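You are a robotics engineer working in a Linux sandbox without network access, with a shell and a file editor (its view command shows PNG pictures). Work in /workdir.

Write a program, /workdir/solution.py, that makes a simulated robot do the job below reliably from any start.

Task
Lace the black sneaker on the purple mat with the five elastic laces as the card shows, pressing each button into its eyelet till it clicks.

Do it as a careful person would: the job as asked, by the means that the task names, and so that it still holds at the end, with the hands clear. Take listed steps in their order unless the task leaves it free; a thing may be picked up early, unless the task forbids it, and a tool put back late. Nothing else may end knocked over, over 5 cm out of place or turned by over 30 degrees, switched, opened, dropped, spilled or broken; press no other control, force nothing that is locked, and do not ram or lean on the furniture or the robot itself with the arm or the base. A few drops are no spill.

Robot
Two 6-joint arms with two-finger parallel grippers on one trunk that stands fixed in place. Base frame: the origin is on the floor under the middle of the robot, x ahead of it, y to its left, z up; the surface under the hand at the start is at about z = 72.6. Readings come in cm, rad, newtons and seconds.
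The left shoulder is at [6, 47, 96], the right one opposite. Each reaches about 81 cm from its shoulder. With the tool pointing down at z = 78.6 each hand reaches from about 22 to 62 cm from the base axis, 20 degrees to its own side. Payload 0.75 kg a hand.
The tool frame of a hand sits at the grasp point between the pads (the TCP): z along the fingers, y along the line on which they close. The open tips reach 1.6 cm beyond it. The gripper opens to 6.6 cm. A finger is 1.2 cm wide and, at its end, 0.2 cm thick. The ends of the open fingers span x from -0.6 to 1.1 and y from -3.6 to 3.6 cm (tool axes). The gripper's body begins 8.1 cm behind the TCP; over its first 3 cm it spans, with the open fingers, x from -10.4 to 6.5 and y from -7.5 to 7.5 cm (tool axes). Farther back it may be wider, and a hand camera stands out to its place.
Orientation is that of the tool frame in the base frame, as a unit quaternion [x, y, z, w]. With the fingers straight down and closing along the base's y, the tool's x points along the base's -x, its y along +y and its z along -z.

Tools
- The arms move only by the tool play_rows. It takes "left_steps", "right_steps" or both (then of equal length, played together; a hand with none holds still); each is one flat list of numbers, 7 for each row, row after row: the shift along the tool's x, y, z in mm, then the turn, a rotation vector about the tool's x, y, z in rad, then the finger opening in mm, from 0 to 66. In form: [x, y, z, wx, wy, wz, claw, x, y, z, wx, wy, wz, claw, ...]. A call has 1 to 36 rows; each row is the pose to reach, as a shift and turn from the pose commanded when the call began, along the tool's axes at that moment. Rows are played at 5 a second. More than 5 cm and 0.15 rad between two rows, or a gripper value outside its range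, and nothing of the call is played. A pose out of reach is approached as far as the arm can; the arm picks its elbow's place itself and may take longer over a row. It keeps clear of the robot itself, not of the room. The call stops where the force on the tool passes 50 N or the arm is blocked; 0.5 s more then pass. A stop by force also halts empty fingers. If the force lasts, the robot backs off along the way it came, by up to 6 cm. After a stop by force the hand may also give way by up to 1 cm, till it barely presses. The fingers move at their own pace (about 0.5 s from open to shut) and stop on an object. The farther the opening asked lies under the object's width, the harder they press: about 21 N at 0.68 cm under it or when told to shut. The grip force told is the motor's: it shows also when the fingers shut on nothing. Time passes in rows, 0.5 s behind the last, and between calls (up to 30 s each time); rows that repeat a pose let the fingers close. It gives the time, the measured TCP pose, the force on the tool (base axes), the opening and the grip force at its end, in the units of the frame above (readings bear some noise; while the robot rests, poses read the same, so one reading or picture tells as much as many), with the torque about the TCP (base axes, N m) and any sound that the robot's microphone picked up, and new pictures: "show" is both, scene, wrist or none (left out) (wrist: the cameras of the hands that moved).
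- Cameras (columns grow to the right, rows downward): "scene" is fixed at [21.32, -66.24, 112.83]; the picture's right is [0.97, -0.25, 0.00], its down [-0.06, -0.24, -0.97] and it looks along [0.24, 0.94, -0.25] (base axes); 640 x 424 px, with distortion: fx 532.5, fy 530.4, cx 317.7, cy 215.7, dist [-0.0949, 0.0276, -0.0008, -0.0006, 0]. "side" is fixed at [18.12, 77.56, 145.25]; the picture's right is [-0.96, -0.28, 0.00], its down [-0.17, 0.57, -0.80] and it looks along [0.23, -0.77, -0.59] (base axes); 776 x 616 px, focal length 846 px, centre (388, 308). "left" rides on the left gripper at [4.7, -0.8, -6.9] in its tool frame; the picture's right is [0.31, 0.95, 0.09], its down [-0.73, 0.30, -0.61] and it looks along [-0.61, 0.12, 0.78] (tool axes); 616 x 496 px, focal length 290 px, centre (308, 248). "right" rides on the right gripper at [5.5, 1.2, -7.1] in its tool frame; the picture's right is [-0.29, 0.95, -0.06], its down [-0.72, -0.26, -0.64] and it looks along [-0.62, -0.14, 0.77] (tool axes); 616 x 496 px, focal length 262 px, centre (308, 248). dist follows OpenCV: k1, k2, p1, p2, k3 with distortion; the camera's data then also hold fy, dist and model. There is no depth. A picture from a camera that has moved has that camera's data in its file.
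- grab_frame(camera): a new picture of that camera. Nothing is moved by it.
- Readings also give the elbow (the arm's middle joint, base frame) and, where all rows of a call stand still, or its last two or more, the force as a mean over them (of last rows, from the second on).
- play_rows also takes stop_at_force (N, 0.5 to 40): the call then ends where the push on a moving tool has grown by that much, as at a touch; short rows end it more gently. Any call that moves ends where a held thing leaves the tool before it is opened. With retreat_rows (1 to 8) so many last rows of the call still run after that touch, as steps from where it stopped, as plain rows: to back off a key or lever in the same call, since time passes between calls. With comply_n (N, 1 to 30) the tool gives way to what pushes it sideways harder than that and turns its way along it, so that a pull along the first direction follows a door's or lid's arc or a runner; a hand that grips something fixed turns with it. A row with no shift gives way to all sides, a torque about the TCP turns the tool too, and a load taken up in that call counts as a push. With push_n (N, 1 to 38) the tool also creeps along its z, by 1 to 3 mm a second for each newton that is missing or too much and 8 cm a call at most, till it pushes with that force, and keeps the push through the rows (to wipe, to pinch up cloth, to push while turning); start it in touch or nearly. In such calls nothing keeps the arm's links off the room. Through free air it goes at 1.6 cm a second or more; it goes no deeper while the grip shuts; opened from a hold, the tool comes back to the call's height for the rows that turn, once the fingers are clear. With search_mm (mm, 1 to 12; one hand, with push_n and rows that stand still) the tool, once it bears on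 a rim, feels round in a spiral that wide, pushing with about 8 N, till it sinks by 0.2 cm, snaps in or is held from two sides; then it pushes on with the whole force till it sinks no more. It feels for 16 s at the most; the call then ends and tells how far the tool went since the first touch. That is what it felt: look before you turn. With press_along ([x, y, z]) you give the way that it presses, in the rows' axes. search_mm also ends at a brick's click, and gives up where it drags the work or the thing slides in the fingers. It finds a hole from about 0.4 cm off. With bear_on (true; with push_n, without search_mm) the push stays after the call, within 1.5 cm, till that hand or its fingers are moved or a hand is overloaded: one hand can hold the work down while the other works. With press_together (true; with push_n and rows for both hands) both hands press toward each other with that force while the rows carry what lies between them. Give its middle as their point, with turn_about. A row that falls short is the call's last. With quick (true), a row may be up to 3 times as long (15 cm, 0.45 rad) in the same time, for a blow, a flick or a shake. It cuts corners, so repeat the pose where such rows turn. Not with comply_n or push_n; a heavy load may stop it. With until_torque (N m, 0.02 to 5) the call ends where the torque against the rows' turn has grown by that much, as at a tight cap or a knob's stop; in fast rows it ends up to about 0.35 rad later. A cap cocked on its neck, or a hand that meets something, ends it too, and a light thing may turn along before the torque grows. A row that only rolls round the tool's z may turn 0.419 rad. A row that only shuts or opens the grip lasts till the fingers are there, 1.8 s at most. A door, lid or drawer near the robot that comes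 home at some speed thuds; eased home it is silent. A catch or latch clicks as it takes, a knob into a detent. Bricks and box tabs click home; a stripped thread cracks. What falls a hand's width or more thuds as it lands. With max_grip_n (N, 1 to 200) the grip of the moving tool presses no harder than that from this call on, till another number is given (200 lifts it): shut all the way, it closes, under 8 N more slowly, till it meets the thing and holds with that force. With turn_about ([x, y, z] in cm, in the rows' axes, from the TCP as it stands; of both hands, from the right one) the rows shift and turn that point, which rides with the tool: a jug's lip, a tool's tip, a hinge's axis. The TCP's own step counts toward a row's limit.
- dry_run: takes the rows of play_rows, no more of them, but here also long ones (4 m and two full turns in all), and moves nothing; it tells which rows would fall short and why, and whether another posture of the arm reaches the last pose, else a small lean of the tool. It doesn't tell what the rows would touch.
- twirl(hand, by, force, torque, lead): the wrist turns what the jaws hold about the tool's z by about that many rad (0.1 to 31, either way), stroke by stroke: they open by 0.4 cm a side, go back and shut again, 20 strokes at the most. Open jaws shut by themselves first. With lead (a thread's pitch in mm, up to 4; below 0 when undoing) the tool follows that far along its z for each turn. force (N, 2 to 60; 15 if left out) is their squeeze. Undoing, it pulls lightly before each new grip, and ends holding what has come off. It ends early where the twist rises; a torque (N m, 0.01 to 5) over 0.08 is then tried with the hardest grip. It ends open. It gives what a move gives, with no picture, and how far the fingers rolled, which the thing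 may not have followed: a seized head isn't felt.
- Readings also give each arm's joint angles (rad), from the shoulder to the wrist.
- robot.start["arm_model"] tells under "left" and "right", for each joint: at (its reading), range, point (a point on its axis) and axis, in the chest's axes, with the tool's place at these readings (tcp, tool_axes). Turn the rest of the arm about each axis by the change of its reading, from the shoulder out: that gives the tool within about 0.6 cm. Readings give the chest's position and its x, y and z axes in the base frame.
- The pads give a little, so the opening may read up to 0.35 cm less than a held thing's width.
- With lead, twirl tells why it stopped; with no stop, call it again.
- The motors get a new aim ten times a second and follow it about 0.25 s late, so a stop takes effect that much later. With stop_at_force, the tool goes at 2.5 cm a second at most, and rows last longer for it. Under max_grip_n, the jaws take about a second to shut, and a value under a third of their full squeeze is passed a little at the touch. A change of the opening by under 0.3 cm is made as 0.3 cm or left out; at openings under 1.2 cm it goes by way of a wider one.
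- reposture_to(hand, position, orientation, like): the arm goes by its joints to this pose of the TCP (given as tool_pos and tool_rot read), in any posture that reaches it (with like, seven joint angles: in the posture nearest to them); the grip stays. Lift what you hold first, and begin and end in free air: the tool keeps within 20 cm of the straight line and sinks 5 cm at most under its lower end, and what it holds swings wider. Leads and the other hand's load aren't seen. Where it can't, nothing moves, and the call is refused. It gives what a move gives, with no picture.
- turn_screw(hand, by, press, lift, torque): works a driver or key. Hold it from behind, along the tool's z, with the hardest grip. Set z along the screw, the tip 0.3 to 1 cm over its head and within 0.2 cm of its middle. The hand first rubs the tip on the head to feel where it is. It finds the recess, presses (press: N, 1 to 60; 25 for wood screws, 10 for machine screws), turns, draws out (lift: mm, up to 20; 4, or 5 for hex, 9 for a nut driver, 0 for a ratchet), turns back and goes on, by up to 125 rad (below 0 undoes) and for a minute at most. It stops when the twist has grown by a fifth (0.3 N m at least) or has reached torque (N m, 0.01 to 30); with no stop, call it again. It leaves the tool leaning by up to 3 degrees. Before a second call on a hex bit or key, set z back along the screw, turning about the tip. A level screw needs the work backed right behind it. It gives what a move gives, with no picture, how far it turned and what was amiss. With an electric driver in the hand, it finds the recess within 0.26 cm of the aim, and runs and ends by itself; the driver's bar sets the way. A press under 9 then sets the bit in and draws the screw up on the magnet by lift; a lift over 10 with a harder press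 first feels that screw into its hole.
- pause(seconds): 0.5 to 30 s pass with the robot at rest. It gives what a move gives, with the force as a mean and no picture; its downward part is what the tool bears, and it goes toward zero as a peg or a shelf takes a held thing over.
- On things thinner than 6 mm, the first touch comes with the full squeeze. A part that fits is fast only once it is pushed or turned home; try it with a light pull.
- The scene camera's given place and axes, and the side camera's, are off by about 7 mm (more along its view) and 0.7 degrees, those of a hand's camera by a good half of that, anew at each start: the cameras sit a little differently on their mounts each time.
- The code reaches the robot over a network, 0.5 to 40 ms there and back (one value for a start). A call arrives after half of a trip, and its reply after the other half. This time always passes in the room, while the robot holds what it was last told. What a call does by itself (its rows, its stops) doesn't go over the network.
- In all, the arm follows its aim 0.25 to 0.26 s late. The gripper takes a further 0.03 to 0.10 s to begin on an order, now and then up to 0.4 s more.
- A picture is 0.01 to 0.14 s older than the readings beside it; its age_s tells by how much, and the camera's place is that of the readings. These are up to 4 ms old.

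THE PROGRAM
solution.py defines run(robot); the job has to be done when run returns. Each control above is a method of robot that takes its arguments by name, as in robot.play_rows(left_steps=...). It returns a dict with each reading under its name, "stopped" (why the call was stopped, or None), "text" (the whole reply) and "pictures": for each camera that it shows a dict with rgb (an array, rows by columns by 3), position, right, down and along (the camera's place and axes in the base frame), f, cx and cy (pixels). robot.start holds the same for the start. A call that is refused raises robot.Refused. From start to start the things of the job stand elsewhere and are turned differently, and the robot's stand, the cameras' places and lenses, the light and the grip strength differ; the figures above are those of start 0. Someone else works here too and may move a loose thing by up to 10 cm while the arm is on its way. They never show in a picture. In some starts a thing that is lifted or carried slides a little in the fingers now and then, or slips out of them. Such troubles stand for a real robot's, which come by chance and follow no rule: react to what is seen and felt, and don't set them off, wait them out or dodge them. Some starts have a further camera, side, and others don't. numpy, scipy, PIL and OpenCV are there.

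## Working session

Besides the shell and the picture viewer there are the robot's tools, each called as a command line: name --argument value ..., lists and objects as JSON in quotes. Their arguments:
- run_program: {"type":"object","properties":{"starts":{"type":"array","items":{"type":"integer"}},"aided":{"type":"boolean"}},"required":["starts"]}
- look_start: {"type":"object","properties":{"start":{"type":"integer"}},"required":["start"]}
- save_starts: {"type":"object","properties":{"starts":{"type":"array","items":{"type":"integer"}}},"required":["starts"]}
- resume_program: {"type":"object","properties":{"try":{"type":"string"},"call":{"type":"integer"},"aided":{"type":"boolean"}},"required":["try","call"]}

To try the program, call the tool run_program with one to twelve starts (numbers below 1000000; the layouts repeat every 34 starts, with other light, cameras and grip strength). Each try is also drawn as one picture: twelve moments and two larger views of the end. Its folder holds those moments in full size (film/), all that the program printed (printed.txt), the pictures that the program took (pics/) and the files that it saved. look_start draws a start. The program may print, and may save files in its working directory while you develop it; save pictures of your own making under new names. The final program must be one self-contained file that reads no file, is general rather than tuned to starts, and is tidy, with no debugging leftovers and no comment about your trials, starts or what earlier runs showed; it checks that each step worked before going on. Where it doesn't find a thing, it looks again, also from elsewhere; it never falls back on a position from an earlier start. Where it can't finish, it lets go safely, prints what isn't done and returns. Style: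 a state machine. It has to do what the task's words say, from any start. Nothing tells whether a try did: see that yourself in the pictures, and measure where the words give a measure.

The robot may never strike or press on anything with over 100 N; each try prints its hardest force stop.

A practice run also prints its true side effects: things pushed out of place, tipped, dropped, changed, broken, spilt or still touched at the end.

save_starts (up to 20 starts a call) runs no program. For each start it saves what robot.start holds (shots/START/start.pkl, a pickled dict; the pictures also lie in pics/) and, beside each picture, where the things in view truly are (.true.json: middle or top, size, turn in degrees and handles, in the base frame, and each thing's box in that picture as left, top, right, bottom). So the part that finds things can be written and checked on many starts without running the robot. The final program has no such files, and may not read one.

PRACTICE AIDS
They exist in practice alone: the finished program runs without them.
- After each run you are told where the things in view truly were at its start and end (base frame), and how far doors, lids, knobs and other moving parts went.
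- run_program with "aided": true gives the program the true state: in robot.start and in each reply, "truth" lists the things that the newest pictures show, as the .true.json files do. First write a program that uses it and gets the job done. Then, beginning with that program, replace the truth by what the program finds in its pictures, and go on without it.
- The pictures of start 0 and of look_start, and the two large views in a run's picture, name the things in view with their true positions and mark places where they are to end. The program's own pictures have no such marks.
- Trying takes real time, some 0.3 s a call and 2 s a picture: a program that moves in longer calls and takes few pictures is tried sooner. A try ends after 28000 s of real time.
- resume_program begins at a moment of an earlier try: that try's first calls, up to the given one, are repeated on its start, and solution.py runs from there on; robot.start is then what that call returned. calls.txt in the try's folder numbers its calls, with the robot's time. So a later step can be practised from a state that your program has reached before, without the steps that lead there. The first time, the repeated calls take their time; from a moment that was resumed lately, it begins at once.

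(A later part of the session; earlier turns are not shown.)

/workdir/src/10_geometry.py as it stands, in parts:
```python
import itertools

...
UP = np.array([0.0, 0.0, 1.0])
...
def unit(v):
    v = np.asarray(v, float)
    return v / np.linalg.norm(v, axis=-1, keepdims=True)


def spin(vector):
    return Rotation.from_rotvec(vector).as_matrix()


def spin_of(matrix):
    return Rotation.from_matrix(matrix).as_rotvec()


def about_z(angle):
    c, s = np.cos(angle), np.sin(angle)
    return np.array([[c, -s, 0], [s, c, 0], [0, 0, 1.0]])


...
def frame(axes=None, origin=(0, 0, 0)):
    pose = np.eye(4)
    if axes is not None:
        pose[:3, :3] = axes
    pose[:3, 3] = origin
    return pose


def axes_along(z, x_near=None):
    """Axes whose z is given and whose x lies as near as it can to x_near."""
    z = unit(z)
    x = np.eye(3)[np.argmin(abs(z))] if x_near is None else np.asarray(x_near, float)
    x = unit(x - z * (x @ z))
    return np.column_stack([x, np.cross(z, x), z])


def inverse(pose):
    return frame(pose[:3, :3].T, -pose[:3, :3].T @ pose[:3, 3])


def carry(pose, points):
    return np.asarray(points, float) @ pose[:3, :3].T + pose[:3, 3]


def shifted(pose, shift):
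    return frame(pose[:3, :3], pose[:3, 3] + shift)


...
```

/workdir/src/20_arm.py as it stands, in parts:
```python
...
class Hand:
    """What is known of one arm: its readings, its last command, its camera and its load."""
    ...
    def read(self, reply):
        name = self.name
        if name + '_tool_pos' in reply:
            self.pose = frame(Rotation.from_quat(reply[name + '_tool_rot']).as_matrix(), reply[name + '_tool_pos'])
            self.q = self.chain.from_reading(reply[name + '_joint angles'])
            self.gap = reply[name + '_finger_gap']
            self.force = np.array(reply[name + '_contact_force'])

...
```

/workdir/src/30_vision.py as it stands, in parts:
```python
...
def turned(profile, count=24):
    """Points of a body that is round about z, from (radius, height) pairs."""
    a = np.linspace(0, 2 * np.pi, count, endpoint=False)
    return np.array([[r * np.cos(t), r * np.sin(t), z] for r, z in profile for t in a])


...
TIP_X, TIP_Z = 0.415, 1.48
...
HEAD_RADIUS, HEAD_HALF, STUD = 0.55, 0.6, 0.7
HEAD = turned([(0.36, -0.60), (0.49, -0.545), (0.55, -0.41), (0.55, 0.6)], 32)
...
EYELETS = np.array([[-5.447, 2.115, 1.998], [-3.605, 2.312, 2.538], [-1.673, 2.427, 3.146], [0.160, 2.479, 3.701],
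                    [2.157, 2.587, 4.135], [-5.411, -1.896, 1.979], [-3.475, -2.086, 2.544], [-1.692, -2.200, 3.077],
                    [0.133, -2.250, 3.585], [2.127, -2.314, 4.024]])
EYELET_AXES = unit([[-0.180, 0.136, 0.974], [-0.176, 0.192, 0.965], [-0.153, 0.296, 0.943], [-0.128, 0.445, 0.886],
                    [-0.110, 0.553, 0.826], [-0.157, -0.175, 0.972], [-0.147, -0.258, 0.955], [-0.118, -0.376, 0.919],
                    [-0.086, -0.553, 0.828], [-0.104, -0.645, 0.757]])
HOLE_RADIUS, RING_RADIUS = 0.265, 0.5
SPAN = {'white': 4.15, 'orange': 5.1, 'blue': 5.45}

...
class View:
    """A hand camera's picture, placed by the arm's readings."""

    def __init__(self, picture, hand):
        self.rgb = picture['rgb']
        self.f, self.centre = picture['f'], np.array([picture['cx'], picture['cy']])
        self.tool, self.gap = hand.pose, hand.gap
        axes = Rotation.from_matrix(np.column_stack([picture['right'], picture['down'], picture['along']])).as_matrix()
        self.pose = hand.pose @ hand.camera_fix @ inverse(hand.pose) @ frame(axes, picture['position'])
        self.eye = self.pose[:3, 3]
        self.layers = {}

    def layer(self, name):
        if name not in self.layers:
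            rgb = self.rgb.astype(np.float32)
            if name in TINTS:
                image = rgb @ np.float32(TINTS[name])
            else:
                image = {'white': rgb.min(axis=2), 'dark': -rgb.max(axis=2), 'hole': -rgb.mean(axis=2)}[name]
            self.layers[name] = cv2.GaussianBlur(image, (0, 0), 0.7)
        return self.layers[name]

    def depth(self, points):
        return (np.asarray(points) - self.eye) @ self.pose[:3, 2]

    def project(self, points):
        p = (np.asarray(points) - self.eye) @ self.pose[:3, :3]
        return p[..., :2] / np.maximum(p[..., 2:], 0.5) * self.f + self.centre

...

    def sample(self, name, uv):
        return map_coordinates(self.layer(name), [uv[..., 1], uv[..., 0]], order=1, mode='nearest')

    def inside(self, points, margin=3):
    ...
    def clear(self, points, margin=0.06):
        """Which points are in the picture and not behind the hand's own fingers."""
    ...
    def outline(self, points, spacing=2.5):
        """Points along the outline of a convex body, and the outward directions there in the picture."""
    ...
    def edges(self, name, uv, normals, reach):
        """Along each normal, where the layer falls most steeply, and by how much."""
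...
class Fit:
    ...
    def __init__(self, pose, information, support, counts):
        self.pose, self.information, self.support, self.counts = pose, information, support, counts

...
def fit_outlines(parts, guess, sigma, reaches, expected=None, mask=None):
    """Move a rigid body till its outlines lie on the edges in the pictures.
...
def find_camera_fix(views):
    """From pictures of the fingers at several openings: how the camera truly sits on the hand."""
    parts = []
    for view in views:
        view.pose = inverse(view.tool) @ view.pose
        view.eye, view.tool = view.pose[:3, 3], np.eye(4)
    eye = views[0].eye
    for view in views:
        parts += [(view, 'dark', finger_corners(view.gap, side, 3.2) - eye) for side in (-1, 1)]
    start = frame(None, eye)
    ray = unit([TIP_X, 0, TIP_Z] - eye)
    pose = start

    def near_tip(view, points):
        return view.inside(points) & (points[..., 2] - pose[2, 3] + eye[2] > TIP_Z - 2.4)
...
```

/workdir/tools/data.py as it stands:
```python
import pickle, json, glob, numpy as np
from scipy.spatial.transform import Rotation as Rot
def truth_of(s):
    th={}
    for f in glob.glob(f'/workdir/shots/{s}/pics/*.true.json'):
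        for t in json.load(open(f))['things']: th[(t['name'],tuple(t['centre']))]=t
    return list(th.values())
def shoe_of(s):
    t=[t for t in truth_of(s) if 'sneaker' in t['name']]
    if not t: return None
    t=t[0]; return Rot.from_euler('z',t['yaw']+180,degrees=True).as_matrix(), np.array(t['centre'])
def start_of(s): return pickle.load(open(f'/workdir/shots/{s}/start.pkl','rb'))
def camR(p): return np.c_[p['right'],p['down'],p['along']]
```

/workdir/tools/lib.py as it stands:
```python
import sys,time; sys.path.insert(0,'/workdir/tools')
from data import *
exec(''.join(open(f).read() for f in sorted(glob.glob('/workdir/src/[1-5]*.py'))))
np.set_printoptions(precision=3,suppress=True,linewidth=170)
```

```bash
cd /workdir && cat > src/40_find.py <<'EOF'
# ---------------------------------------------------------------- finding things

# How a band on the block differs from the wood beside it, in log red, green and blue.
BAND_ON_WOOD = {'white': [0.07, 0.27, 0.55], 'orange': [0.02, -0.33, -0.9], 'blue': [-1.05, -0.3, 0.45]}


def find_laces(view, colour, middle, radius, cell=0.16):
    """Laces of this colour that lie on wood around middle, best first, as frames with x along the band."""
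    ticks = np.arange(-radius - 3, radius + 3, cell)
    ground = middle + np.stack(np.meshgrid(ticks, ticks, [0.0]), axis=-1)[:, :, 0]
    uv = view.project(ground).astype(np.float32)
    plan = cv2.remap(np.log(view.rgb.astype(np.float32) + 12), uv[..., 0], uv[..., 1], cv2.INTER_LINEAR)
    plan[~view.clear(ground)] = 0
    sign = np.float32(BAND_ON_WOOD[colour])
    length, flank, half = int(4.2 / cell), int(1.3 / cell), (len(ticks) - 1) / 2
    found = []
    for degrees in range(0, 180, 9):
        turn = cv2.getRotationMatrix2D((half, half), degrees, 1)
        strips = cv2.blur(cv2.warpAffine(plan, turn, plan.shape[:2]), (length, 3))
        scores = []
        for beside in (np.roll(strips, flank, axis=0), np.roll(strips, -flank, axis=0)):
            change = strips - beside
            part = change @ sign / (sign @ sign)
            other = np.linalg.norm(change - part[..., None] * sign, axis=-1) / np.linalg.norm(sign)
            scores.append(np.minimum(part, 1) - other - 3 * np.maximum(0.2 - (beside[..., 0] - beside[..., 2]), 0))
        score = np.minimum(*scores)
        for row, column in np.argwhere((score > 0.25) & (score == cv2.dilate(score, np.ones((15, 15))))):
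            spot = (cv2.invertAffineTransform(turn) @ [column, row, 1] - half) * cell
            found.append((score[row, column], middle + np.r_[spot, 0], np.radians(degrees)))
    laces = []
    for _, spot, azimuth in sorted(found, key=lambda f: -f[0]):
        if all(np.linalg.norm(spot - lace[:3, 3]) > 3 for lace in laces):
            laces.append(frame(axes_along(-UP, [np.cos(azimuth), np.sin(azimuth), 0]), spot))
    return laces[:4]


def climb(score, pose, sigma, rounds=5, count=400):
    """Search near pose for the best score, by ever closer random tries along and about its axes."""
    random = np.random.default_rng(0)
    sigma = np.asarray(sigma, float)
    mean, spread = np.zeros(6), sigma
    for _ in range(rounds):
        tries = mean + spread * random.standard_normal((count, 6))
        poses = np.tile(np.eye(4), (count, 1, 1))
        poses[:, :3, :3], poses[:, :3, 3] = spin(tries[:, 3:]), tries[:, :3]
        values = score(pose @ poses) - 0.004 * ((tries / sigma) ** 2).sum(axis=1)
        best = tries[np.argsort(-values)[:count // 20]]
        mean, spread = best.mean(axis=0), 1.2 * best.std(axis=0) + 0.03 * sigma
    return pose @ frame(spin(mean[3:]), mean[:3])


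def outline_score(parts, pose, width, mask=None):
    """A function that tells for poses near pose how well the parts' outlines lie on edges."""
    rims = []
    for view, layer, points in parts:
        rim, normals = view.outline(carry(pose, points), 4.0)
        seen = view.clear(rim) if mask is None else mask(view, rim)
        pixels = max(1.2, width * view.f / view.depth(rim).mean())
        rims.append((view, layer, carry(inverse(pose), rim[seen]), pixels * normals[seen]))
    count = max(1, sum(len(r[2]) for r in rims))

    def score(poses):
        total = np.zeros(len(poses))
        for view, layer, rim, outward in rims:
            uv = view.project(carry_all(poses, rim))
            total += np.tanh((view.sample(layer, uv - outward) - view.sample(layer, uv + outward)) / 60).sum(axis=1)
        return total / count
    return score


def fit_lace(views, colour, guess, loose):
    """The pose of a lace on the block, from the outlines of its two heads."""
    parts = [(view, colour, HEAD + [side * SPAN[colour] / 2, 0, 0]) for view in views for side in (-1, 1)]
    pose = climb(outline_score(parts, guess, 0.3), guess, [loose, loose, loose, 0.01, 0.02, 0.1 * loose])
    return fit_outlines(parts, pose, [1, 1, 1.2, 0.04, 0.04, 0.2], (3, 3, 2, 2), guess)


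def find_rings(view):
    """Places in the picture of dark discs inside a bright rim."""
    grey = cv2.resize(view.rgb.min(axis=2), None, fx=2, fy=2, interpolation=cv2.INTER_CUBIC)
    grey = cv2.GaussianBlur(grey, (0, 0), 0.8)
    seen = []
    for level in np.geomspace(30, 230, 18):
        contours, tree = cv2.findContours((grey > level).astype(np.uint8), cv2.RETR_CCOMP, cv2.CHAIN_APPROX_NONE)
        for k, contour in enumerate(contours):
            if tree[0, k, 3] >= 0 and 8 <= len(contour) <= 200:
                m = cv2.moments(contour)
                box = np.sqrt(max(m['mu20'] * m['mu02'] - m['mu11'] ** 2, 0))
                if m['m00'] > 6 and m['m00'] ** 2 > 0.96 * 4 * np.pi * box > 5 * (m['mu20'] + m['mu02']):
                    seen.append([m['m10'] / m['m00'] / 2 - 0.25, m['m01'] / m['m00'] / 2 - 0.25])
    seen = np.reshape(seen, (-1, 2))
    return seen[(np.linalg.norm(seen[:, None] - seen, axis=-1) < 1.2).sum(axis=1) >= 3]


def seat(k):
    """The frame of a button that sits in eyelet k, in the shoe's frame; its x points to the toe."""
    return frame(axes_along(-EYELET_AXES[k], [-1, 0, 0]), EYELETS[k] + HEAD_HALF * EYELET_AXES[k])


def shoe_marks(view, pose, laced):
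    """The eyelets that face the camera and the buttons in the shoe, as (eyelet, layer, points)."""
    marks = []
    for k in range(len(EYELETS)):
        facing = unit(carry(inverse(pose), view.eye) - EYELETS[k]) @ EYELET_AXES[k]
        if k in laced and facing > 0:
            marks.append((k, laced[k], carry(seat(k), HEAD)))
        elif facing > 0.3:
            marks.append((k, 'hole', carry(seat(k), HOLE)))
    return marks


def search_shoe(view, guess, laced, reach, turn):
    """Poses of the shoe near guess at which its eyelets and buttons meet rings and colours."""
    scale = view.f / max(view.depth(carry(guess, EYELETS)).mean(), 8.0)
    free = np.full(view.rgb.shape[:2], 255, np.uint8)
    rings = np.round(find_rings(view)).astype(int).clip(0, np.array(free.shape[::-1]) - 1)
    free[rings[:, 1], rings[:, 0]] = 0
    view.layers['ring'] = np.exp(-(cv2.distanceTransform(free, cv2.DIST_L2, 5) / (0.45 * scale)) ** 2)
    for colour in set(laced.values()):
        tinted = np.clip(view.layer(colour) / 25 - (4 if colour == 'white' else 0.6), 0, 1)
        view.layers['spot ' + colour] = (cv2.GaussianBlur(tinted, (0, 0), 0.3 * scale)
                                         - 0.7 * cv2.GaussianBlur(tinted, (0, 0), 1.0 * scale)) * 1.5
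    spots = [('spot ' + laced[k], seat(k)[:3, 3]) if k in laced else ('ring', EYELETS[k]) for k in range(len(EYELETS))]

    def score(poses):
        return sum(view.sample(layer, view.project(carry_all(poses, point[None])), 0.0)[:, 0] for layer, point in spots) / len(spots)

    ticks = np.arange(-reach, reach + 0.01, 0.45)
    shifts = np.array(list(itertools.product(ticks, ticks, (-1.0, 0, 1.0) if reach > 3 else (0,))))
    middle = frame(None, EYELETS.mean(axis=0))
    found = []
    for angle in np.arange(-turn, turn + 0.001, 0.1):
        poses = np.tile(guess @ middle @ frame(about_z(angle)) @ inverse(middle), (len(shifts), 1, 1))
        poses[:, :3, 3] += shifts
        values = score(poses)
        found += [(values[k], poses[k]) for k in np.argsort(-values)[:12]]
    picks = []
    for _, pose in sorted(found, key=lambda f: -f[0]):
        apart = [np.linalg.norm(view.project(carry(pose, EYELETS)) - view.project(carry(p, EYELETS)), axis=1).mean() for p in picks]
        if len(picks) < 4 and min(apart, default=np.inf) > scale:
            picks.append(pose)
    return [climb(lambda poses: score(poses @ inverse(middle)), pose @ middle, [0.4, 0.4, 0.8, 0.03, 0.03, 0.05]) @ inverse(middle)
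            for pose in picks]


def fit_shoe(views, guess, laced, sigma, loose=0.15, mask=None):
    """The pose of the shoe from the outlines of its eyelets and buttons; also which of them were seen well."""
    middle = frame(None, EYELETS.mean(axis=0))
    marks = [(view, *mark) for view in views for mark in shoe_marks(view, guess, laced)]
    parts = [(view, layer, points - middle[:3, 3]) for view, _, layer, points in marks]
    pose = guess @ middle
    if loose:
        pose = climb(outline_score(parts, pose, 0.12, mask), pose, np.minimum(sigma, loose * np.array([1, 1, 1.5, 0.1, 0.1, 0.1])))
    fit = fit_outlines(parts, pose, sigma, (2.5, 2, 1.5, 1.5), guess @ middle, mask)
    fit.pose = fit.pose @ inverse(middle)
    fit.seen = sorted({k for (view, k, _, _), support in zip(marks, fit.support) if view is views[-1] and support > 0.6})
    return fit


def find_shoe(view, guess, laced, reach, turn, mask=None):
    fits = [fit_shoe([view], pose, laced, [1, 1, 1, 0.06, 0.06, 0.1], mask=mask) for pose in search_shoe(view, guess, laced, reach, turn)]
    return max(fits, key=lambda fit: fit.support.sum())


EOF
python3 - <<'EOF'
import re
p='/workdir/src/10_geometry.py'; s=open(p).read()
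s=s.replace('''def shifted(pose''','''def carry_all(poses, points):
    return points @ poses[:, :3, :3].transpose(0, 2, 1) + poses[:, None, :3, 3]


def shifted(pose''')
open(p,'w').write(s)
p='/workdir/src/30_vision.py'; s=open(p).read()
s=s.replace('''HOLE_RADIUS, RING_RADIUS = 0.265, 0.5
''','''HOLE = turned([(0.265, HEAD_HALF)])
''')
s=s.replace('''    def sample(self, name, uv):
        return map_coordinates(self.layer(name), [uv[..., 1], uv[..., 0]], order=1, mode='nearest')
''','''    def sample(self, name, uv, outside=None):
        mode = {'mode': 'nearest'} if outside is None else {'cval': outside}
        return map_coordinates(self.layer(name), [uv[..., 1], uv[..., 0]], order=1, **mode)
''')
open(p,'w').write(s)
EOF
cat > tools/t_find.py <<'EOF'
exec(open('tools/lib.py').read())
for s in (1,2,9,19,28,29):
    log=pickle.load(open(f'runs/007_start{s}/log.pkl','rb')); rep=log[1][2]; T=rep['truth']
    for h in ('left','right'):
        H=Hand(h,log[0][2]); H.read(rep); v=View(rep['pictures'][h],H)
        if h=='left':
          for c in SPAN:
            t0=time.time(); L=find_laces(v,c,np.array([43,10,74.6]),22); t1=time.time()
            tr=np.array([t['centre'] for t in T if t['name']==c+' elastic lace'])
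            o=[]
            for l in L:
                f=fit_lace([v],c,l,0.5); d=f.pose[:3,3]-tr; o.append((d[np.linalg.norm(d,axis=1).argmin()].round(1),f.support.round(2)))
            print(s,h,c,round(t1-t0,1),round(time.time()-t1,1),*[f'{a} {b};' for a,b in o])
        t0=time.time(); f=find_shoe(v,frame(None,[43,-6,78]),{},14,0.7)
        tr=[t for t in T if 'sneaker' in t['name']][0]
        print(s,h,'shoe',round(time.time()-t0,1),f.pose[:3,3]-tr['centre'],np.degrees(spin_of(f.pose[:3,:3]@about_z(np.radians(tr['yaw']+180)).T)),f.seen,f.support.round(1))
EOF
python3 tools/t_find.py
```

```text
1 left white 0.2 0.1 [ 1.2 -0.2  0.8] [0.67 0.58]; [7.6 2.1 1.2] [0.33 0.33]; [-3.3  3.1  0.5] [0.58 0.42]; [0.6 2.6 0.1] [0.42 0.33];
1 left orange 0.2 0.0 [ 1.2 -0.9  0.6] [1.   0.92]; [ 1.4 -0.2  0.6] [0.92 0.83]; [ 1.1  3.8 -0.7] [0.83 0.  ]; [-0.   3.6  0.2] [0.92 0.  ];
1 left blue 0.2 0.0 [ 1.7 -1.4 -0.7] [0.83 0.92]; [ 2.2 -0.7 -0.4] [0.83 0.83]; [ 0.7  2.  -0.2] [0.33 0.17]; [ 1.1  2.6 -0.3] [0.17 0.17];
1 left shoe 0.4 [ 1.918 -1.472  0.394] [-0.677  1.246  1.799] [0, 1, 2, 3, 4, 5] [0.8 0.9 0.9 1.  1.  0.7]
1 right shoe 0.5 [ 0.559 -0.627 -1.648] [-2.95  -3.148  2.546] [0, 1, 2, 3, 5, 6, 7, 8, 9] [1. 1. 1. 1. 1. 1. 1. 1. 1.]
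2 left white 0.2 0.1 [8.4 2.1 0.9] [0.17 0.4 ]; [0.5 1.1 0.5] [0.5  0.42]; [2.7 4.  0.6] [0.25 0.42]; [-3.6  5.5  0.4] [0.23 0.43];
2 left orange 0.2 0.0 [ 0.6  0.9 -1.4] [0.92 0.85]; [ 0.8  0.5 -0.9] [0.92 0.83]; [ 0.1  4.5 -0.1] [0.17 0.46]; [0.1 5.3 1.2] [0.15 0.43];
2 left blue 0.2 0.0 [ 0.7 -0.  -2.1] [0.92 0.83]; [ 1.1 -0.3 -1.5] [0.75 0.67]; [ 0.1  4.6 -0.1] [0.25 0.29]; [ 5.7 18.3  0.8] [0.33 0.12];
2 left shoe 0.4 [-0.673  3.569  1.94 ] [ -1.308  -1.102 -16.456] [2] [0.4 0.4 0.7 0.5 0.5 0. ]
2 right shoe 0.6 [-0.074 -1.045 -0.932] [-2.438 -0.277  0.212] [0, 1, 2, 3, 4, 5, 6, 7, 8, 9] [1. 1. 1. 1. 1. 1. 1. 1. 1. 1.]
9 left white 0.2 0.1 [-0.8 -2.1 -0.8] [0.92 0.5 ]; [ 12.2 -28.5   1.2] [0.25 0.67]; [6.6 6.6 0.8] [0.23 0.36]; [-22.1   7.1   0.5] [0.47 0.16];
9 left orange 0.2 0.0 [-0.8 -1.7  0.5] [0.92 0.83]; [-0.8 -1.5 -0.2] [0.92 0.92];
9 left blue 0.2 0.0 [-0.9 -2.3 -0.9] [0.83 0.83]; [-0.5 -2.1 -1.8] [0.92 0.92]; [-1.5 -3.2  1.4] [0.17 0.25]; [-2.4  1.5  0.4] [0.17 0.23];
9 left shoe 0.4 [2.158 0.763 1.932] [ 1.495 -1.943 11.221] [1, 2, 3] [0.4 0.8 0.8 0.9 0.2 0.5]
9 right shoe 0.5 [-1.147 -0.046  1.219] [1.463 0.828 2.574] [0, 1, 2, 3, 5, 6, 7, 8, 9] [1. 1. 1. 1. 1. 1. 1. 1. 1.]
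19 left white 0.2 0.1 [-0.1 -3.  -0.5] [0.75 0.42]; [-5.6 -1.7 -0.3] [0.33 0.25]; [4.  3.2 0.1] [0.33 0.5 ]; [-0.1  1.2  0.5] [0.42 0.25];
19 left orange 0.2 0.0 [-0.3 -1.9  0.7] [0.92 0.92]; [-0.3 -1.8  0.5] [0.92 0.92]; [-0.6  0.5  0.2] [0.33 0.25]; [-1.7 -4.7  0.1] [0.25 0.33];
19 left blue 0.2 0.0 [ 0.1 -2.7 -0.9] [0.83 1.  ]; [-0.3 -2.9 -0.6] [0.83 0.92]; [-0.6  1.2  0.5] [0.17 0.33];
19 left shoe 0.4 [ 3.434 -0.345  1.914] [1.494 1.535 1.549] [0, 1, 2] [1.  0.9 1.  0.6 0.3 0.5]
19 right shoe 0.5 [-0.927  0.933 -0.486] [ 2.339  2.604 -5.62 ] [0, 1, 2, 3, 4, 5, 6, 7, 8, 9] [1.  1.  1.  0.8 0.7 1.  0.9 1.  1.  1. ]
28 left white 0.2 0.1 [-0.3  0.2 -3.1] [0.54 0.71]; [ 8.3  7.2 -0.9] [0.33 0.13]; [  3.5 -27.4  -0.4] [0.  0.5]; [  2.3 -24.3  -0.8] [0.33 0.75];
28 left orange 0.2 0.0 [-0.2  1.7 -1.5] [0.86 0.88]; [-0.   1.3 -1.5] [0.85 0.86]; [ 6.5 14.7 -2.3] [0.18 0.11]; [12.8 14.2 -0.5] [0.17 0.17];
28 left blue 0.2 0.0 [-0.3  0.9 -2.7] [0.92 0.93]; [ 0.1  0.2 -2.9] [0.92 0.92]; [-0.6  4.  -1.1] [0.23 0.33]; [ 5.1 13.6 -0.2] [0.22 0.17];
28 left shoe 0.4 [ 0.707 -0.068 -1.282] [-2.059 -0.94  -5.983] [4] [0.4 0.4 0.4 0.3 0.7 0.1 0.2]
28 right shoe 0.5 [ 0.581 -0.786 -0.477] [-1.423 -1.941 -0.248] [0, 1, 2, 3, 4, 5, 6, 7, 8, 9] [0.9 1.  0.9 0.9 0.9 1.  1.  1.  1.  1. ]
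29 left white 0.1 0.1 [-1.4  0.   0.2] [0.58 0.54]; [ 4.8  2.1 -0. ] [0.33 0.46]; [19.4 22.1  0.7] [0.21 0.45]; [-6.6  4.5 -0.2] [0.38 0.29];
29 left orange 0.1 0.0 [-1.3 -0.7 -1.1] [0.92 0.83]; [-1.3  0.5 -0.9] [0.92 0.86]; [-1.7  2.3 -0.8] [0.33 0.23]; [4.2 4.4 1.1] [0.29 0.14];
29 left blue 0.2 0.0 [-1.4 -1.2 -2.4] [0.83 0.92]; [-1.2 -1.7 -1.7] [0.83 0.83]; [-1.5  3.3 -0.7] [0.08 0.21]; [ 5.9 18.6 -0.6] [0.47 0.28];
29 left shoe 0.4 [-2.331 22.837 -0.06 ] [-0.909  0.916  4.452] [0, 4] [0.7 0.2 0.2 0.2 0.8 0.2 0.6 0. ]
29 right shoe 0.4 [-1.091 -1.021  0.277] [-1.904  0.891 -1.4  ] [0, 1, 2, 3, 4, 5, 6, 7, 8, 9] [1. 1. 1. 1. 1. 1. 1. 1. 1. 1.]
```

```bash
cd /workdir && python3 - <<'EOF'
p='/workdir/src/40_find.py'; s=open(p).read()
a=s.index('def find_laces'); b=s.index('def climb')
s=s[:a]+'''def find_laces(view, colour, middle, radius, cell=0.16):
    """Laces of this colour that lie on wood around middle, best first, as frames with x along the band."""
    ticks = np.arange(-radius - 3, radius + 3, cell)
    ground = middle + np.stack(np.meshgrid(ticks, ticks, [0.0]), axis=-1)[:, :, 0]
    uv = view.project(ground).astype(np.float32)
    plan = cv2.remap(np.log(view.rgb.astype(np.float32) + 12), uv[..., 0], uv[..., 1], cv2.INTER_LINEAR)
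    plan[~view.clear(ground)] = 0
    bright = np.log(np.percentile(view.rgb[..., 0], 90) + 12)
    sign = np.float32(BAND_ON_WOOD[colour])
    length, flank, half = int(4.2 / cell), int(1.4 / cell), (len(ticks) - 1) / 2
    found = []
    for degrees in range(0, 180, 6):
        turn = cv2.getRotationMatrix2D((half, half), degrees, 1)
        strips = cv2.blur(cv2.warpAffine(plan, turn, plan.shape[:2]), (length, 2))
        red, green, blue = np.moveaxis(strips, -1, 0)
        not_wood = (4 * np.maximum(0.3 - (red - blue), 0) + 4 * np.maximum(0.1 - (green - blue), 0)
                    + 2 * np.maximum(bright - 0.6 - red, 0))
        scores = []
        for way in (flank, -flank):
            change = strips - np.roll(strips, way, axis=0)
            part = change @ sign / (sign @ sign)
            other = np.linalg.norm(change - part[..., None] * sign, axis=-1) / np.linalg.norm(sign)
            scores.append(np.minimum(part, 1) - other - np.roll(not_wood, way, axis=0))
        score = np.minimum(*scores)
        for row, column in np.argwhere((score > 0.25) & (score == cv2.dilate(score, np.ones((15, 15))))):
            spot = (cv2.invertAffineTransform(turn) @ [column, row, 1] - half) * cell
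            found.append((score[row, column], middle + np.r_[spot, 0], np.radians(degrees)))
    laces = []
    for score, spot, azimuth in sorted(found, key=lambda f: -f[0]):
        if all(np.linalg.norm(spot - lace[:3, 3]) > 3 for lace in laces):
            laces.append(frame(axes_along(-UP, [np.cos(azimuth), np.sin(azimuth), 0]), spot))
            SC.append(score)
    return laces[:4]
SC=[]

'''+s[b:]
open(p,'w').write(s)
EOF
cat > tools/t_find.py <<'EOF'
exec(open('tools/lib.py').read())
for s in (1,2,9,19,28,29):
    log=pickle.load(open(f'runs/007_start{s}/log.pkl','rb')); rep=log[1][2]; T=rep['truth']
    for h in ('left','right'):
        H=Hand(h,log[0][2]); H.read(rep); v=View(rep['pictures'][h],H)
        for c in SPAN:
            SC.clear(); L=find_laces(v,c,np.array([43,10,74.6]),22)
            tr=np.array([t['centre'] for t in T if t['name']==c+' elastic lace'])
            o=[]
            for l,sc in zip(L,SC):
                f=fit_lace([v],c,l,0.5); d=l[:3,3]-tr; o.append((d[np.linalg.norm(d,axis=1).argmin(),:2].round(1),round(float(sc),2),f.support.mean().round(2)))
            print(s,h,c,*[f'{a} {b} {c};' for a,b,c in o])
EOF
python3 tools/t_find.py
```

```text
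1 left white [ 1.5 -0.2] 0.81 0.46; [3.1 2.3] 0.41 0.42; [6.9 2.4] 0.38 0.33; [-3.8  3.5] 0.31 0.5;
1 left orange [ 1.  -1.2] 0.89 0.96; [ 1.3 -0.9] 0.78 0.88; [1.3 2.2] 0.43 0.29;
1 left blue [ 1.1 -1.1] 0.81 0.88; [ 1.4 -0.7] 0.76 0.88; [1.6 2.5] 0.38 0.12;
1 right white [-0.7 -2. ] 0.78 0.62; [ 6.5 -2.7] 0.67 0.42; [  0.8 -13.5] 0.51 0.24; [-5.5 -4.6] 0.46 0.33;
1 right orange [-0.2 -2.2] 0.77 0.83; [-0.8 -1.1] 0.71 0.88; [-1.2 -6.4] 0.37 0.42; [-1.3 -4.4] 0.36 0.29;
1 right blue [-0.5 -2.4] 0.78 0.88; [-0.9 -0.5] 0.77 0.88;
2 left white [8.4 2.8] 0.72 0.29; [0.3 1.7] 0.63 0.5; [-4.2  6.1] 0.44 0.33; [2.1 4.3] 0.41 0.42;
2 left orange [0.4 1.9] 0.78 0.88; [0.2 1.2] 0.71 0.88; [0.4 5.1] 0.31 0.28; [0.7 5.9] 0.29 0.26;
2 left blue [0.1 1.3] 0.8 0.88; [0.4 2.2] 0.62 0.67; [0.7 4.4] 0.42 0.23;
2 right white [-0.1 -1.2] 0.79 0.67; [-5.2 -4.1] 0.51 0.33; [ 4.6 -5.7] 0.47 0.44; [-10.8  18.9] 0.42 0.46;
2 right orange [ 0.2 -1.1] 0.96 0.92; [-0.2 -0.9] 0.91 0.88; [-0.9 -5.5] 0.39 0.46; [-1.2 -4.8] 0.31 0.21;
2 right blue [-0.3 -2.7] 0.86 0.96; [-0.4 -0.8] 0.85 0.83; [0.5 0.2] 0.42 0.12; [-1.1 -4. ] 0.4 0.25;
9 left white [-0.9 -0.8] 0.89 0.71; [ 12.4 -27.8] 0.5 0.46; [-6.7  0.8] 0.37 0.23; [3.4 3.3] 0.36 0.33;
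9 left orange [-0.7 -1.8] 0.7 0.88; [-0.9 -1.3] 0.64 0.92;
9 left blue [-0.8 -1.8] 0.88 0.83; [-1.  -1.8] 0.84 0.92; [-1.7  1.1] 0.36 0.33; [-1.2  2.3] 0.25 0.38;
9 right white [-2.1  2.3] 0.93 0.5; [ 3.8 -0.8] 0.72 0.29; [-6.9 -3.1] 0.6 0.29; [ 0.4 -1.8] 0.51 0.33;
9 right orange [-2.8  3.5] 0.92 0.92; [-2.4  4.1] 0.9 0.92; [-2.1  0.5] 0.9 0.92; [-1.7  0.8] 0.84 0.92;
9 right blue [-2.3  2. ] 0.94 0.92; [-1.6  0.8] 0.91 0.96; [-2.2  4.3] 0.91 0.92; [-1.7 -1.1] 0.46 0.58;
19 left white [ 0.1 -2.7] 0.86 0.71; [3.2 3.6] 0.63 0.38; [-6.5 -1.1] 0.62 0.29; [-1.7 -0.1] 0.52 0.38;
19 left orange [-0.3 -1.9] 0.95 0.92; [-1.  -0.2] 0.94 0.92; [ 0.6 -3.4] 0.73 0.29; [-2.3  1.2] 0.42 0.46;
19 left blue [-0.2 -2.2] 0.93 0.92; [-0.9 -0.5] 0.89 0.88; [ 0.4 -3.2] 0.74 0.83; [-1.8  2. ] 0.26 0.53;
19 right white [0.1 1.9] 0.84 0.54; [ 6.4 -0.2] 0.57 0.46; [-3.9 -3.5] 0.43 0.25; [ 14.5 -13. ] 0.38 0.46;
19 right orange [-0.7  4.2] 0.93 0.88; [0.3 1.3] 0.87 0.88; [-0.2  2.5] 0.81 0.88; [ 0.8 -1.8] 0.38 0.21;
19 right blue [-0.5  3.9] 0.85 0.79; [0.4 1. ] 0.8 0.79; [-0.   2.1] 0.7 0.79; [ 1.  -1.8] 0.46 0.46;
28 left white [0.1 2. ] 0.76 0.63; [-4.4  6. ] 0.45 0.36; [  0.  -25.7] 0.39 0.21; [1.6 4.6] 0.32 0.36;
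28 left orange [0.1 1.9] 0.96 0.87; [-0.2  1.5] 0.88 0.85; [0.  5.8] 0.28 0.41;
28 left blue [0.2 1.7] 0.96 0.93; [-0.3  0.8] 0.89 0.96; [0. 4.] 0.4 0.21;
28 right white [ 1.1 -0.1] 0.7 0.54; [ 6.2 -4.4] 0.51 0.42; [ 0.1 -3.3] 0.47 0.29; [ 17.6 -16.2] 0.45 0.42;
28 right orange [ 0.9 -0. ] 0.79 0.92; [ 0.7 -4.8] 0.29 0.38;
28 right blue [ 0.8 -1.2] 0.66 0.92; [1.4 2.1] 0.34 0.42; [1.1 2.2] 0.29 0.42;
29 left white [-1.3  0.5] 0.86 0.52; [4.2 2.7] 0.53 0.4; [-5.8  4.9] 0.45 0.4; [0.3 3.3] 0.38 0.31;
29 left orange [-1.8 -0.4] 0.89 0.88; [-1.   2.3] 0.86 0.89; [-1.4  3.4] 0.37 0.32; [-1.3 -1.2] 0.33 0.24;
29 left blue [-1.5  0. ] 0.9 0.88; [-1.9 -1. ] 0.8 0.83; [-1.3  2.4] 0.34 0.24;
29 right white [-0.7 -0.7] 0.87 0.58; [-6.4 -2.9] 0.48 0.36; [ 4.3 -4.5] 0.43 0.29; [ 0.2 -3.6] 0.31 0.54;
29 right orange [-0.9  0.3] 0.94 0.88; [-0.7 -0.1] 0.87 0.88; [0.7 2.9] 0.33 0.42; [1.  2.6] 0.3 0.46;
29 right blue [-0.6  1. ] 0.85 0.96; [-0.9 -1.7] 0.79 0.92; [-0.2  1.8] 0.5 0.29; [-1.3 -2.5] 0.44 0.28;
```

```bash
cd /workdir && python3 - <<'EOF'
p='/workdir/src/40_find.py'; s=open(p).read()
a=s.index('def find_laces'); b=s.index('def climb')
s=s[:a]+'''def search_block(view, middle, radius, slots, azimuths, cell=0.175):
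    """Where the block lies around middle: its frame, the match from 0 to 1 and the colour in each slot.

    slots: for each slot the colours that it may hold, with None for an empty one.
    """
    ticks = np.arange(-radius - 10, radius + 10, cell)
    ground = middle + np.stack(np.meshgrid(ticks, ticks, [0.0]), axis=-1)[:, :, 0]
    uv = view.project(ground).astype(np.float32)
    plan = cv2.remap(np.log(view.rgb.astype(np.float32) + 12), uv[..., 0], uv[..., 1], cv2.INTER_LINEAR)
    plan[~view.clear(ground)] = 0
    bright = np.log(np.percentile(view.rgb[..., 0], 90) + 12)
    length, flank, half = round(4.2 / cell), round(1.4 / cell), (len(ticks) - 1) / 2
    within = np.hypot(ticks, ticks[:, None]) < radius
    best = (-1.0, None, None)
    for azimuth in azimuths:
        turn = cv2.getRotationMatrix2D((half, half), np.degrees(azimuth), 1)
        strips = cv2.blur(cv2.warpAffine(plan, turn, plan.shape[:2]), (2, length))
        red, green, blue = np.moveaxis(strips, -1, 0)
        not_wood = (4 * np.maximum(0.3 - (red - blue), 0) + 4 * np.maximum(0.1 - (green - blue), 0)
                    + 2 * np.maximum(bright - 0.6 - red, 0))
        match = {}
        for colour in set().union(*slots):
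            sides = []
            for way in (flank, -flank):
                change = strips - np.roll(strips, way, axis=1)
                if colour is None:
                    value = 0.45 - np.linalg.norm(change, axis=-1)
                else:
                    sign = np.float32(BAND_ON_WOOD[colour])
                    part = change @ sign / (sign @ sign)
                    value = np.minimum(part, 1) - np.linalg.norm(change - part[..., None] * sign, axis=-1) / np.linalg.norm(sign)
                sides.append(value - np.roll(not_wood, way, axis=1))
            match[colour] = cv2.blur(cv2.dilate(np.maximum(np.minimum(*sides), 0), np.ones((1, 5))), (3, 1))
        values = [np.array([np.roll(match[c], -round(x / cell), axis=1) for c in colours]) for x, colours in zip(SLOTS, slots)]
        total = sum(v.max(axis=0) for v in values) * within / len(slots)
        row, column = np.unravel_index(total.argmax(), total.shape)
        if total[row, column] > best[0]:
            spot = middle + np.r_[(cv2.invertAffineTransform(turn) @ [column, row, 1] - half) * cell, 0]
            best = (total[row, column], frame(about_z(azimuth), spot),
                    [colours[v[:, row, column].argmax()] for v, colours in zip(values, slots)])
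    return best[1], best[0], best[2]


def stand(slot, colour, end):
    """The frame of a button in the block, in the block's frame; end is 1 on the left and -1 on the right."""
    return frame(axes_along(-UP, [0, 1, 0]), [SLOTS[slot], end * SPAN[colour] / 2, 0])


def fit_block(views, guess, colours, taken, sigma, loose):
    """The pose of the block from the outlines of its buttons and holes; also which of them were seen well."""
    marks = [(view, slot, end) for view in views for slot in range(len(SLOTS)) for end in (1, -1)]
    parts = [(view, 'hole' if slot in taken else colours[slot], carry(stand(slot, colours[slot], end), HOLE if slot in taken else HEAD))
             for view, slot, end in marks]
    pose = guess
    if loose:
        pose = climb(outline_score(parts, pose, 0.25), pose, np.minimum(sigma, loose * np.array([1, 1, 1.5, 0.06, 0.06, 0.1])))
    fit = fit_outlines(parts, pose, sigma, (3, 3, 2, 2), guess)
    fit.seen = [(slot, end) for (view, slot, end), support in zip(marks, fit.support) if view is views[-1] and support > 0.5]
    return fit


'''+s[b:]
a=s.index('def fit_lace'); b=s.index('def find_rings')
s=s[:a]+s[b:]
open(p,'w').write(s)
p='/workdir/src/30_vision.py'; s=open(p).read()
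s=s.replace('''SPAN = {''','''
# The block's frame lies in the middle of its buttons' heads, with x along its row of slots and z up.
SLOTS = 3.5 * np.arange(-2, 3)
SPAN = {''')
open(p,'w').write(s)
EOF
cat > tools/t_find.py <<'EOF'
exec(open('tools/lib.py').read())
for s in (1,2,9,19,28,29):
    log=pickle.load(open(f'runs/007_start{s}/log.pkl','rb')); rep=log[1][2]; T=rep['truth']
    for h in ('left','right'):
        H=Hand(h,log[0][2]); H.read(rep); v=View(rep['pictures'][h],H)
        t0=time.time(); P,sc,cols=search_block(v,np.array([43,10,74.6]),22,[list(SPAN)]*5,np.arange(-1.5,1.55,0.1)); t1=time.time()
        f=fit_block([v],P,cols,[],[1,1,1.5,0.06,0.06,0.1],0.6)
        tr=[t['centre'] for t in T if t['name']=='white elastic lace'][0]
        print(s,h,round(t1-t0,1),round(time.time()-t1,1),round(sc,2),''.join(c[0] for c in cols),(f.pose[:3,3]-tr).round(1),np.degrees(spin_of(f.pose[:3,:3])).round(),f.support.round(1))
import collections
sp=collections.defaultdict(list)
for s in range(34):
    for t in truth_of(s):
        if 'elastic' in t['name']: sp[t['name'],t['centre'][0]>np.median([u['centre'][0] for u in truth_of(s) if 'elastic' in u['name']])].append(np.linalg.norm(np.subtract(*t['corners'][:2])))
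for k in sp: print(k,len(sp[k]),np.mean(sp[k]).round(3),np.std(sp[k]).round(3))
EOF
python3 tools/t_find.py
```

```text
1 left 0.8 0.1 0.79 obwob [ 1.3 -0.4  0.6] [-1. -2. -4.] [0.9 0.9 0.7 0.9 0.5 0.7 0.8 0.9 0.8 0.8]
1 right 0.9 0.1 0.71 obwob [ 0.1 -0.1 -1.6] [-4. -3. -6.] [0.9 0.8 0.9 0.9 0.8 0.7 0.9 0.8 0.9 0.8]
2 left 0.9 0.1 0.67 obwob [ 0.4  1.2 -0.4] [  4.  -3. -11.] [0.8 0.8 0.8 0.6 0.6 0.7 0.8 0.9 0.5 0.6]
2 right 0.9 0.1 0.82 obwob [ 0.1 -0.9 -1.2] [-3. -1. -9.] [0.9 0.9 0.9 1.  0.7 0.6 0.9 0.8 0.8 0.8]
9 left 0.9 0.1 0.76 obwob [-0.9 -1.5  0.1] [-0.  3. 12.] [0.8 0.9 0.7 0.8 0.6 0.9 0.8 0.9 0.8 0.6]
9 right 0.9 0.1 0.88 obwob [-2.   0.2  1.8] [ 0.  1. 12.] [0.8 0.9 0.9 0.9 0.7 0.6 0.9 0.9 0.9 0.9]
19 left 0.8 0.1 0.9 obwob [-0.3 -1.9  0.6] [-1.  2. 24.] [0.9 0.9 0.8 0.8 0.5 0.8 0.9 0.9 0.8 0.8]
19 right 0.8 0.1 0.8 obwob [0.3 1.8 0.7] [ 4.  2. 19.] [0.9 0.8 0.9 0.8 0.8 0.7 0.9 0.9 0.9 0.8]
28 left 0.9 0.1 0.86 obwob [ 0.   1.6 -1.1] [ 4.  0. -9.] [0.9 0.9 0.9 0.9 0.5 0.8 0.9 0.9 0.8 0.8]
28 right 0.8 0.1 0.4 wwwob [ 0.9 -0.4 -0.9] [-1.  1. -6.] [0.  0.  0.2 0.2 0.6 0.5 0.9 0.9 0.8 1. ]
29 left 0.8 0.1 0.78 obwob [-1.3 -0.1 -0.9] [  2.  -2. -11.] [0.9 0.9 0.8 0.8 0.5 0.7 0.8 0.9 0.6 0.8]
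29 right 0.8 0.1 0.82 obwob [-0.7 -0.8  0.2] [-2.  1. -8.] [0.8 0.8 0.8 0.9 0.7 0.5 0.9 0.8 0.7 0.8]
('white elastic lace', np.False_) 34 3.219 1.786
('orange elastic lace', np.False_) 34 3.896 2.162
('orange elastic lace', np.True_) 34 3.906 2.167
('blue elastic lace', np.True_) 34 4.149 2.302
('blue elastic lace', np.False_) 34 4.155 2.305
```

```bash
cd /workdir && python3 - <<'EOF'
p='/workdir/src/30_vision.py'; s=open(p).read()
a=s.index('    def __init__(self, picture, hand):'); b=s.index('    def layer(self')
s=s[:a]+'''    def __init__(self, picture, hand):
        self.rgb = picture['rgb']
        self.f, self.centre = picture['f'], np.array([picture['cx'], picture['cy']])
        self.gap = hand.gap
        axes = Rotation.from_matrix(np.column_stack([picture['right'], picture['down'], picture['along']])).as_matrix()
        self.mount = inverse(hand.pose) @ frame(axes, picture['position'])
        self.layers = {}
        self.place(hand.pose, hand.camera_fix)

    def place(self, tool, camera_fix):
        self.tool, self.camera_fix = tool, camera_fix
        self.pose = tool @ camera_fix @ self.mount
        self.eye = self.pose[:3, 3]
        return self

    def in_hand(self, camera_fix=None):
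        """The same picture, placed in the tool's frame."""
        return copy.copy(self).place(np.eye(4), self.camera_fix if camera_fix is None else camera_fix)

'''+s[b:]
s=s.replace('''    parts = []
    for view in views:
        view.pose = inverse(view.tool) @ view.pose
        view.eye, view.tool = view.pose[:3, 3], np.eye(4)
''','''    parts = []
    views = [view.in_hand(np.eye(4)) for view in views]
''')
open(p,'w').write(s)
p='/workdir/src/10_geometry.py'; s=open(p).read()
s=s.replace('import itertools','import copy\nimport itertools'); open(p,'w').write(s)
EOF
cat > tools/t_cal.py <<'EOF'
exec(open('tools/lib.py').read())
for s in (1,2,9,19,28,29):
    log=pickle.load(open(f'runs/007_start{s}/log.pkl','rb'))
    for h in ('left','right'):
        H=Hand(h,log[0][2]); vs=[]; o=[]
        for k in (0,1,2): H.read(log[k][2]); vs.append(View(log[k][2]['pictures'][h],H))
        for pick in ((0,),(1,),(2,),(0,1,2)):
            F,sup=find_camera_fix([vs[k] for k in pick]); tip=carry(inverse(F),[TIP_X,0,TIP_Z])-[TIP_X,0,TIP_Z]
            o.append(f'{tip.round(2)} {sup:.2f}')
        print(s,h,' | '.join(o))
import collections
sp=collections.defaultdict(list)
for s in range(34):
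    for t in truth_of(s):
        if 'elastic' in t['name']: c=np.array(t['corners']); sp[t['name'],t['centre'][0]>np.median([u['centre'][0] for u in truth_of(s) if 'elastic' in u['name']])].append(np.linalg.norm(c[:,None]-c,axis=2).max())
for k in sp: print(k,len(sp[k]),np.mean(sp[k]).round(3),np.std(sp[k]).round(3))
EOF
python3 tools/t_cal.py
```

```text
1 left [-0.11 -0.01  0.02] 0.70 | [-0.09 -0.02  0.02] 0.94 | [-0.09 -0.02 -0.07] 0.74 | [-0.1  -0.01  0.01] 0.77
1 right [-0.25  0.08  0.72] 0.91 | [-0.24  0.08  0.76] 0.74 | [ 0.09  0.26 -0.21] 0.56 | [-0.25  0.08  0.73] 0.73
2 left [ 0.23  0.25 -0.89] 0.82 | [ 0.23  0.29 -0.92] 0.93 | [ 0.24  0.27 -0.95] 0.78 | [ 0.23  0.27 -0.93] 0.78
2 right [0.15 0.39 0.64] 0.99 | [0.13 0.39 0.61] 0.92 | [0.15 0.38 0.57] 0.87 | [0.15 0.39 0.6 ] 0.94
9 left [-0.54 -0.05  0.7 ] 0.81 | [-0.55 -0.03  0.65] 0.89 | [-0.55 -0.04  0.64] 0.56 | [-0.55 -0.03  0.65] 0.73
9 right [ 0.24  0.08 -0.76] 1.00 | [ 0.5   0.37 -1.33] 0.53 | [ 0.38  0.22 -1.99] 0.39 | [ 0.25  0.07 -0.76] 0.72
19 left [-0.65 -0.02  0.44] 0.96 | [-0.65 -0.06  0.43] 1.00 | [-0.65 -0.08  0.47] 0.76 | [-0.66 -0.07  0.48] 0.84
19 right [-0.51  0.07  0.78] 1.00 | [-0.54  0.02  0.77] 0.90 | [-0.54  0.03  0.73] 0.93 | [-0.53  0.04  0.75] 0.77
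28 left [-0.16  0.26  0.4 ] 0.96 | [ 0.09 -0.01 -0.22] 0.77 | [0.04 0.18 0.09] 0.73 | [-0.12  0.27  0.39] 0.62
28 right [ 0.3   0.01 -0.07] 0.99 | [ 0.36  0.   -0.1 ] 0.71 | [ 0.33 -0.   -0.12] 0.73 | [ 0.33  0.   -0.11] 0.77
29 left [-0.34  0.1   0.64] 1.00 | [-0.35  0.14  0.59] 0.88 | [-0.32  0.09  0.53] 0.87 | [-0.34  0.11  0.59] 0.87
29 right [ 0.11  0.85 -0.63] 0.89 | [ 0.13  0.81 -0.6 ] 0.96 | [ 0.15  0.81 -0.61] 0.91 | [ 0.12  0.81 -0.58] 0.74
('white elastic lace', np.False_) 34 4.206 0.037
('orange elastic lace', np.False_) 34 5.103 0.045
('orange elastic lace', np.True_) 34 5.104 0.037
('blue elastic lace', np.True_) 34 5.43 0.041
('blue elastic lace', np.False_) 34 5.433 0.036
```

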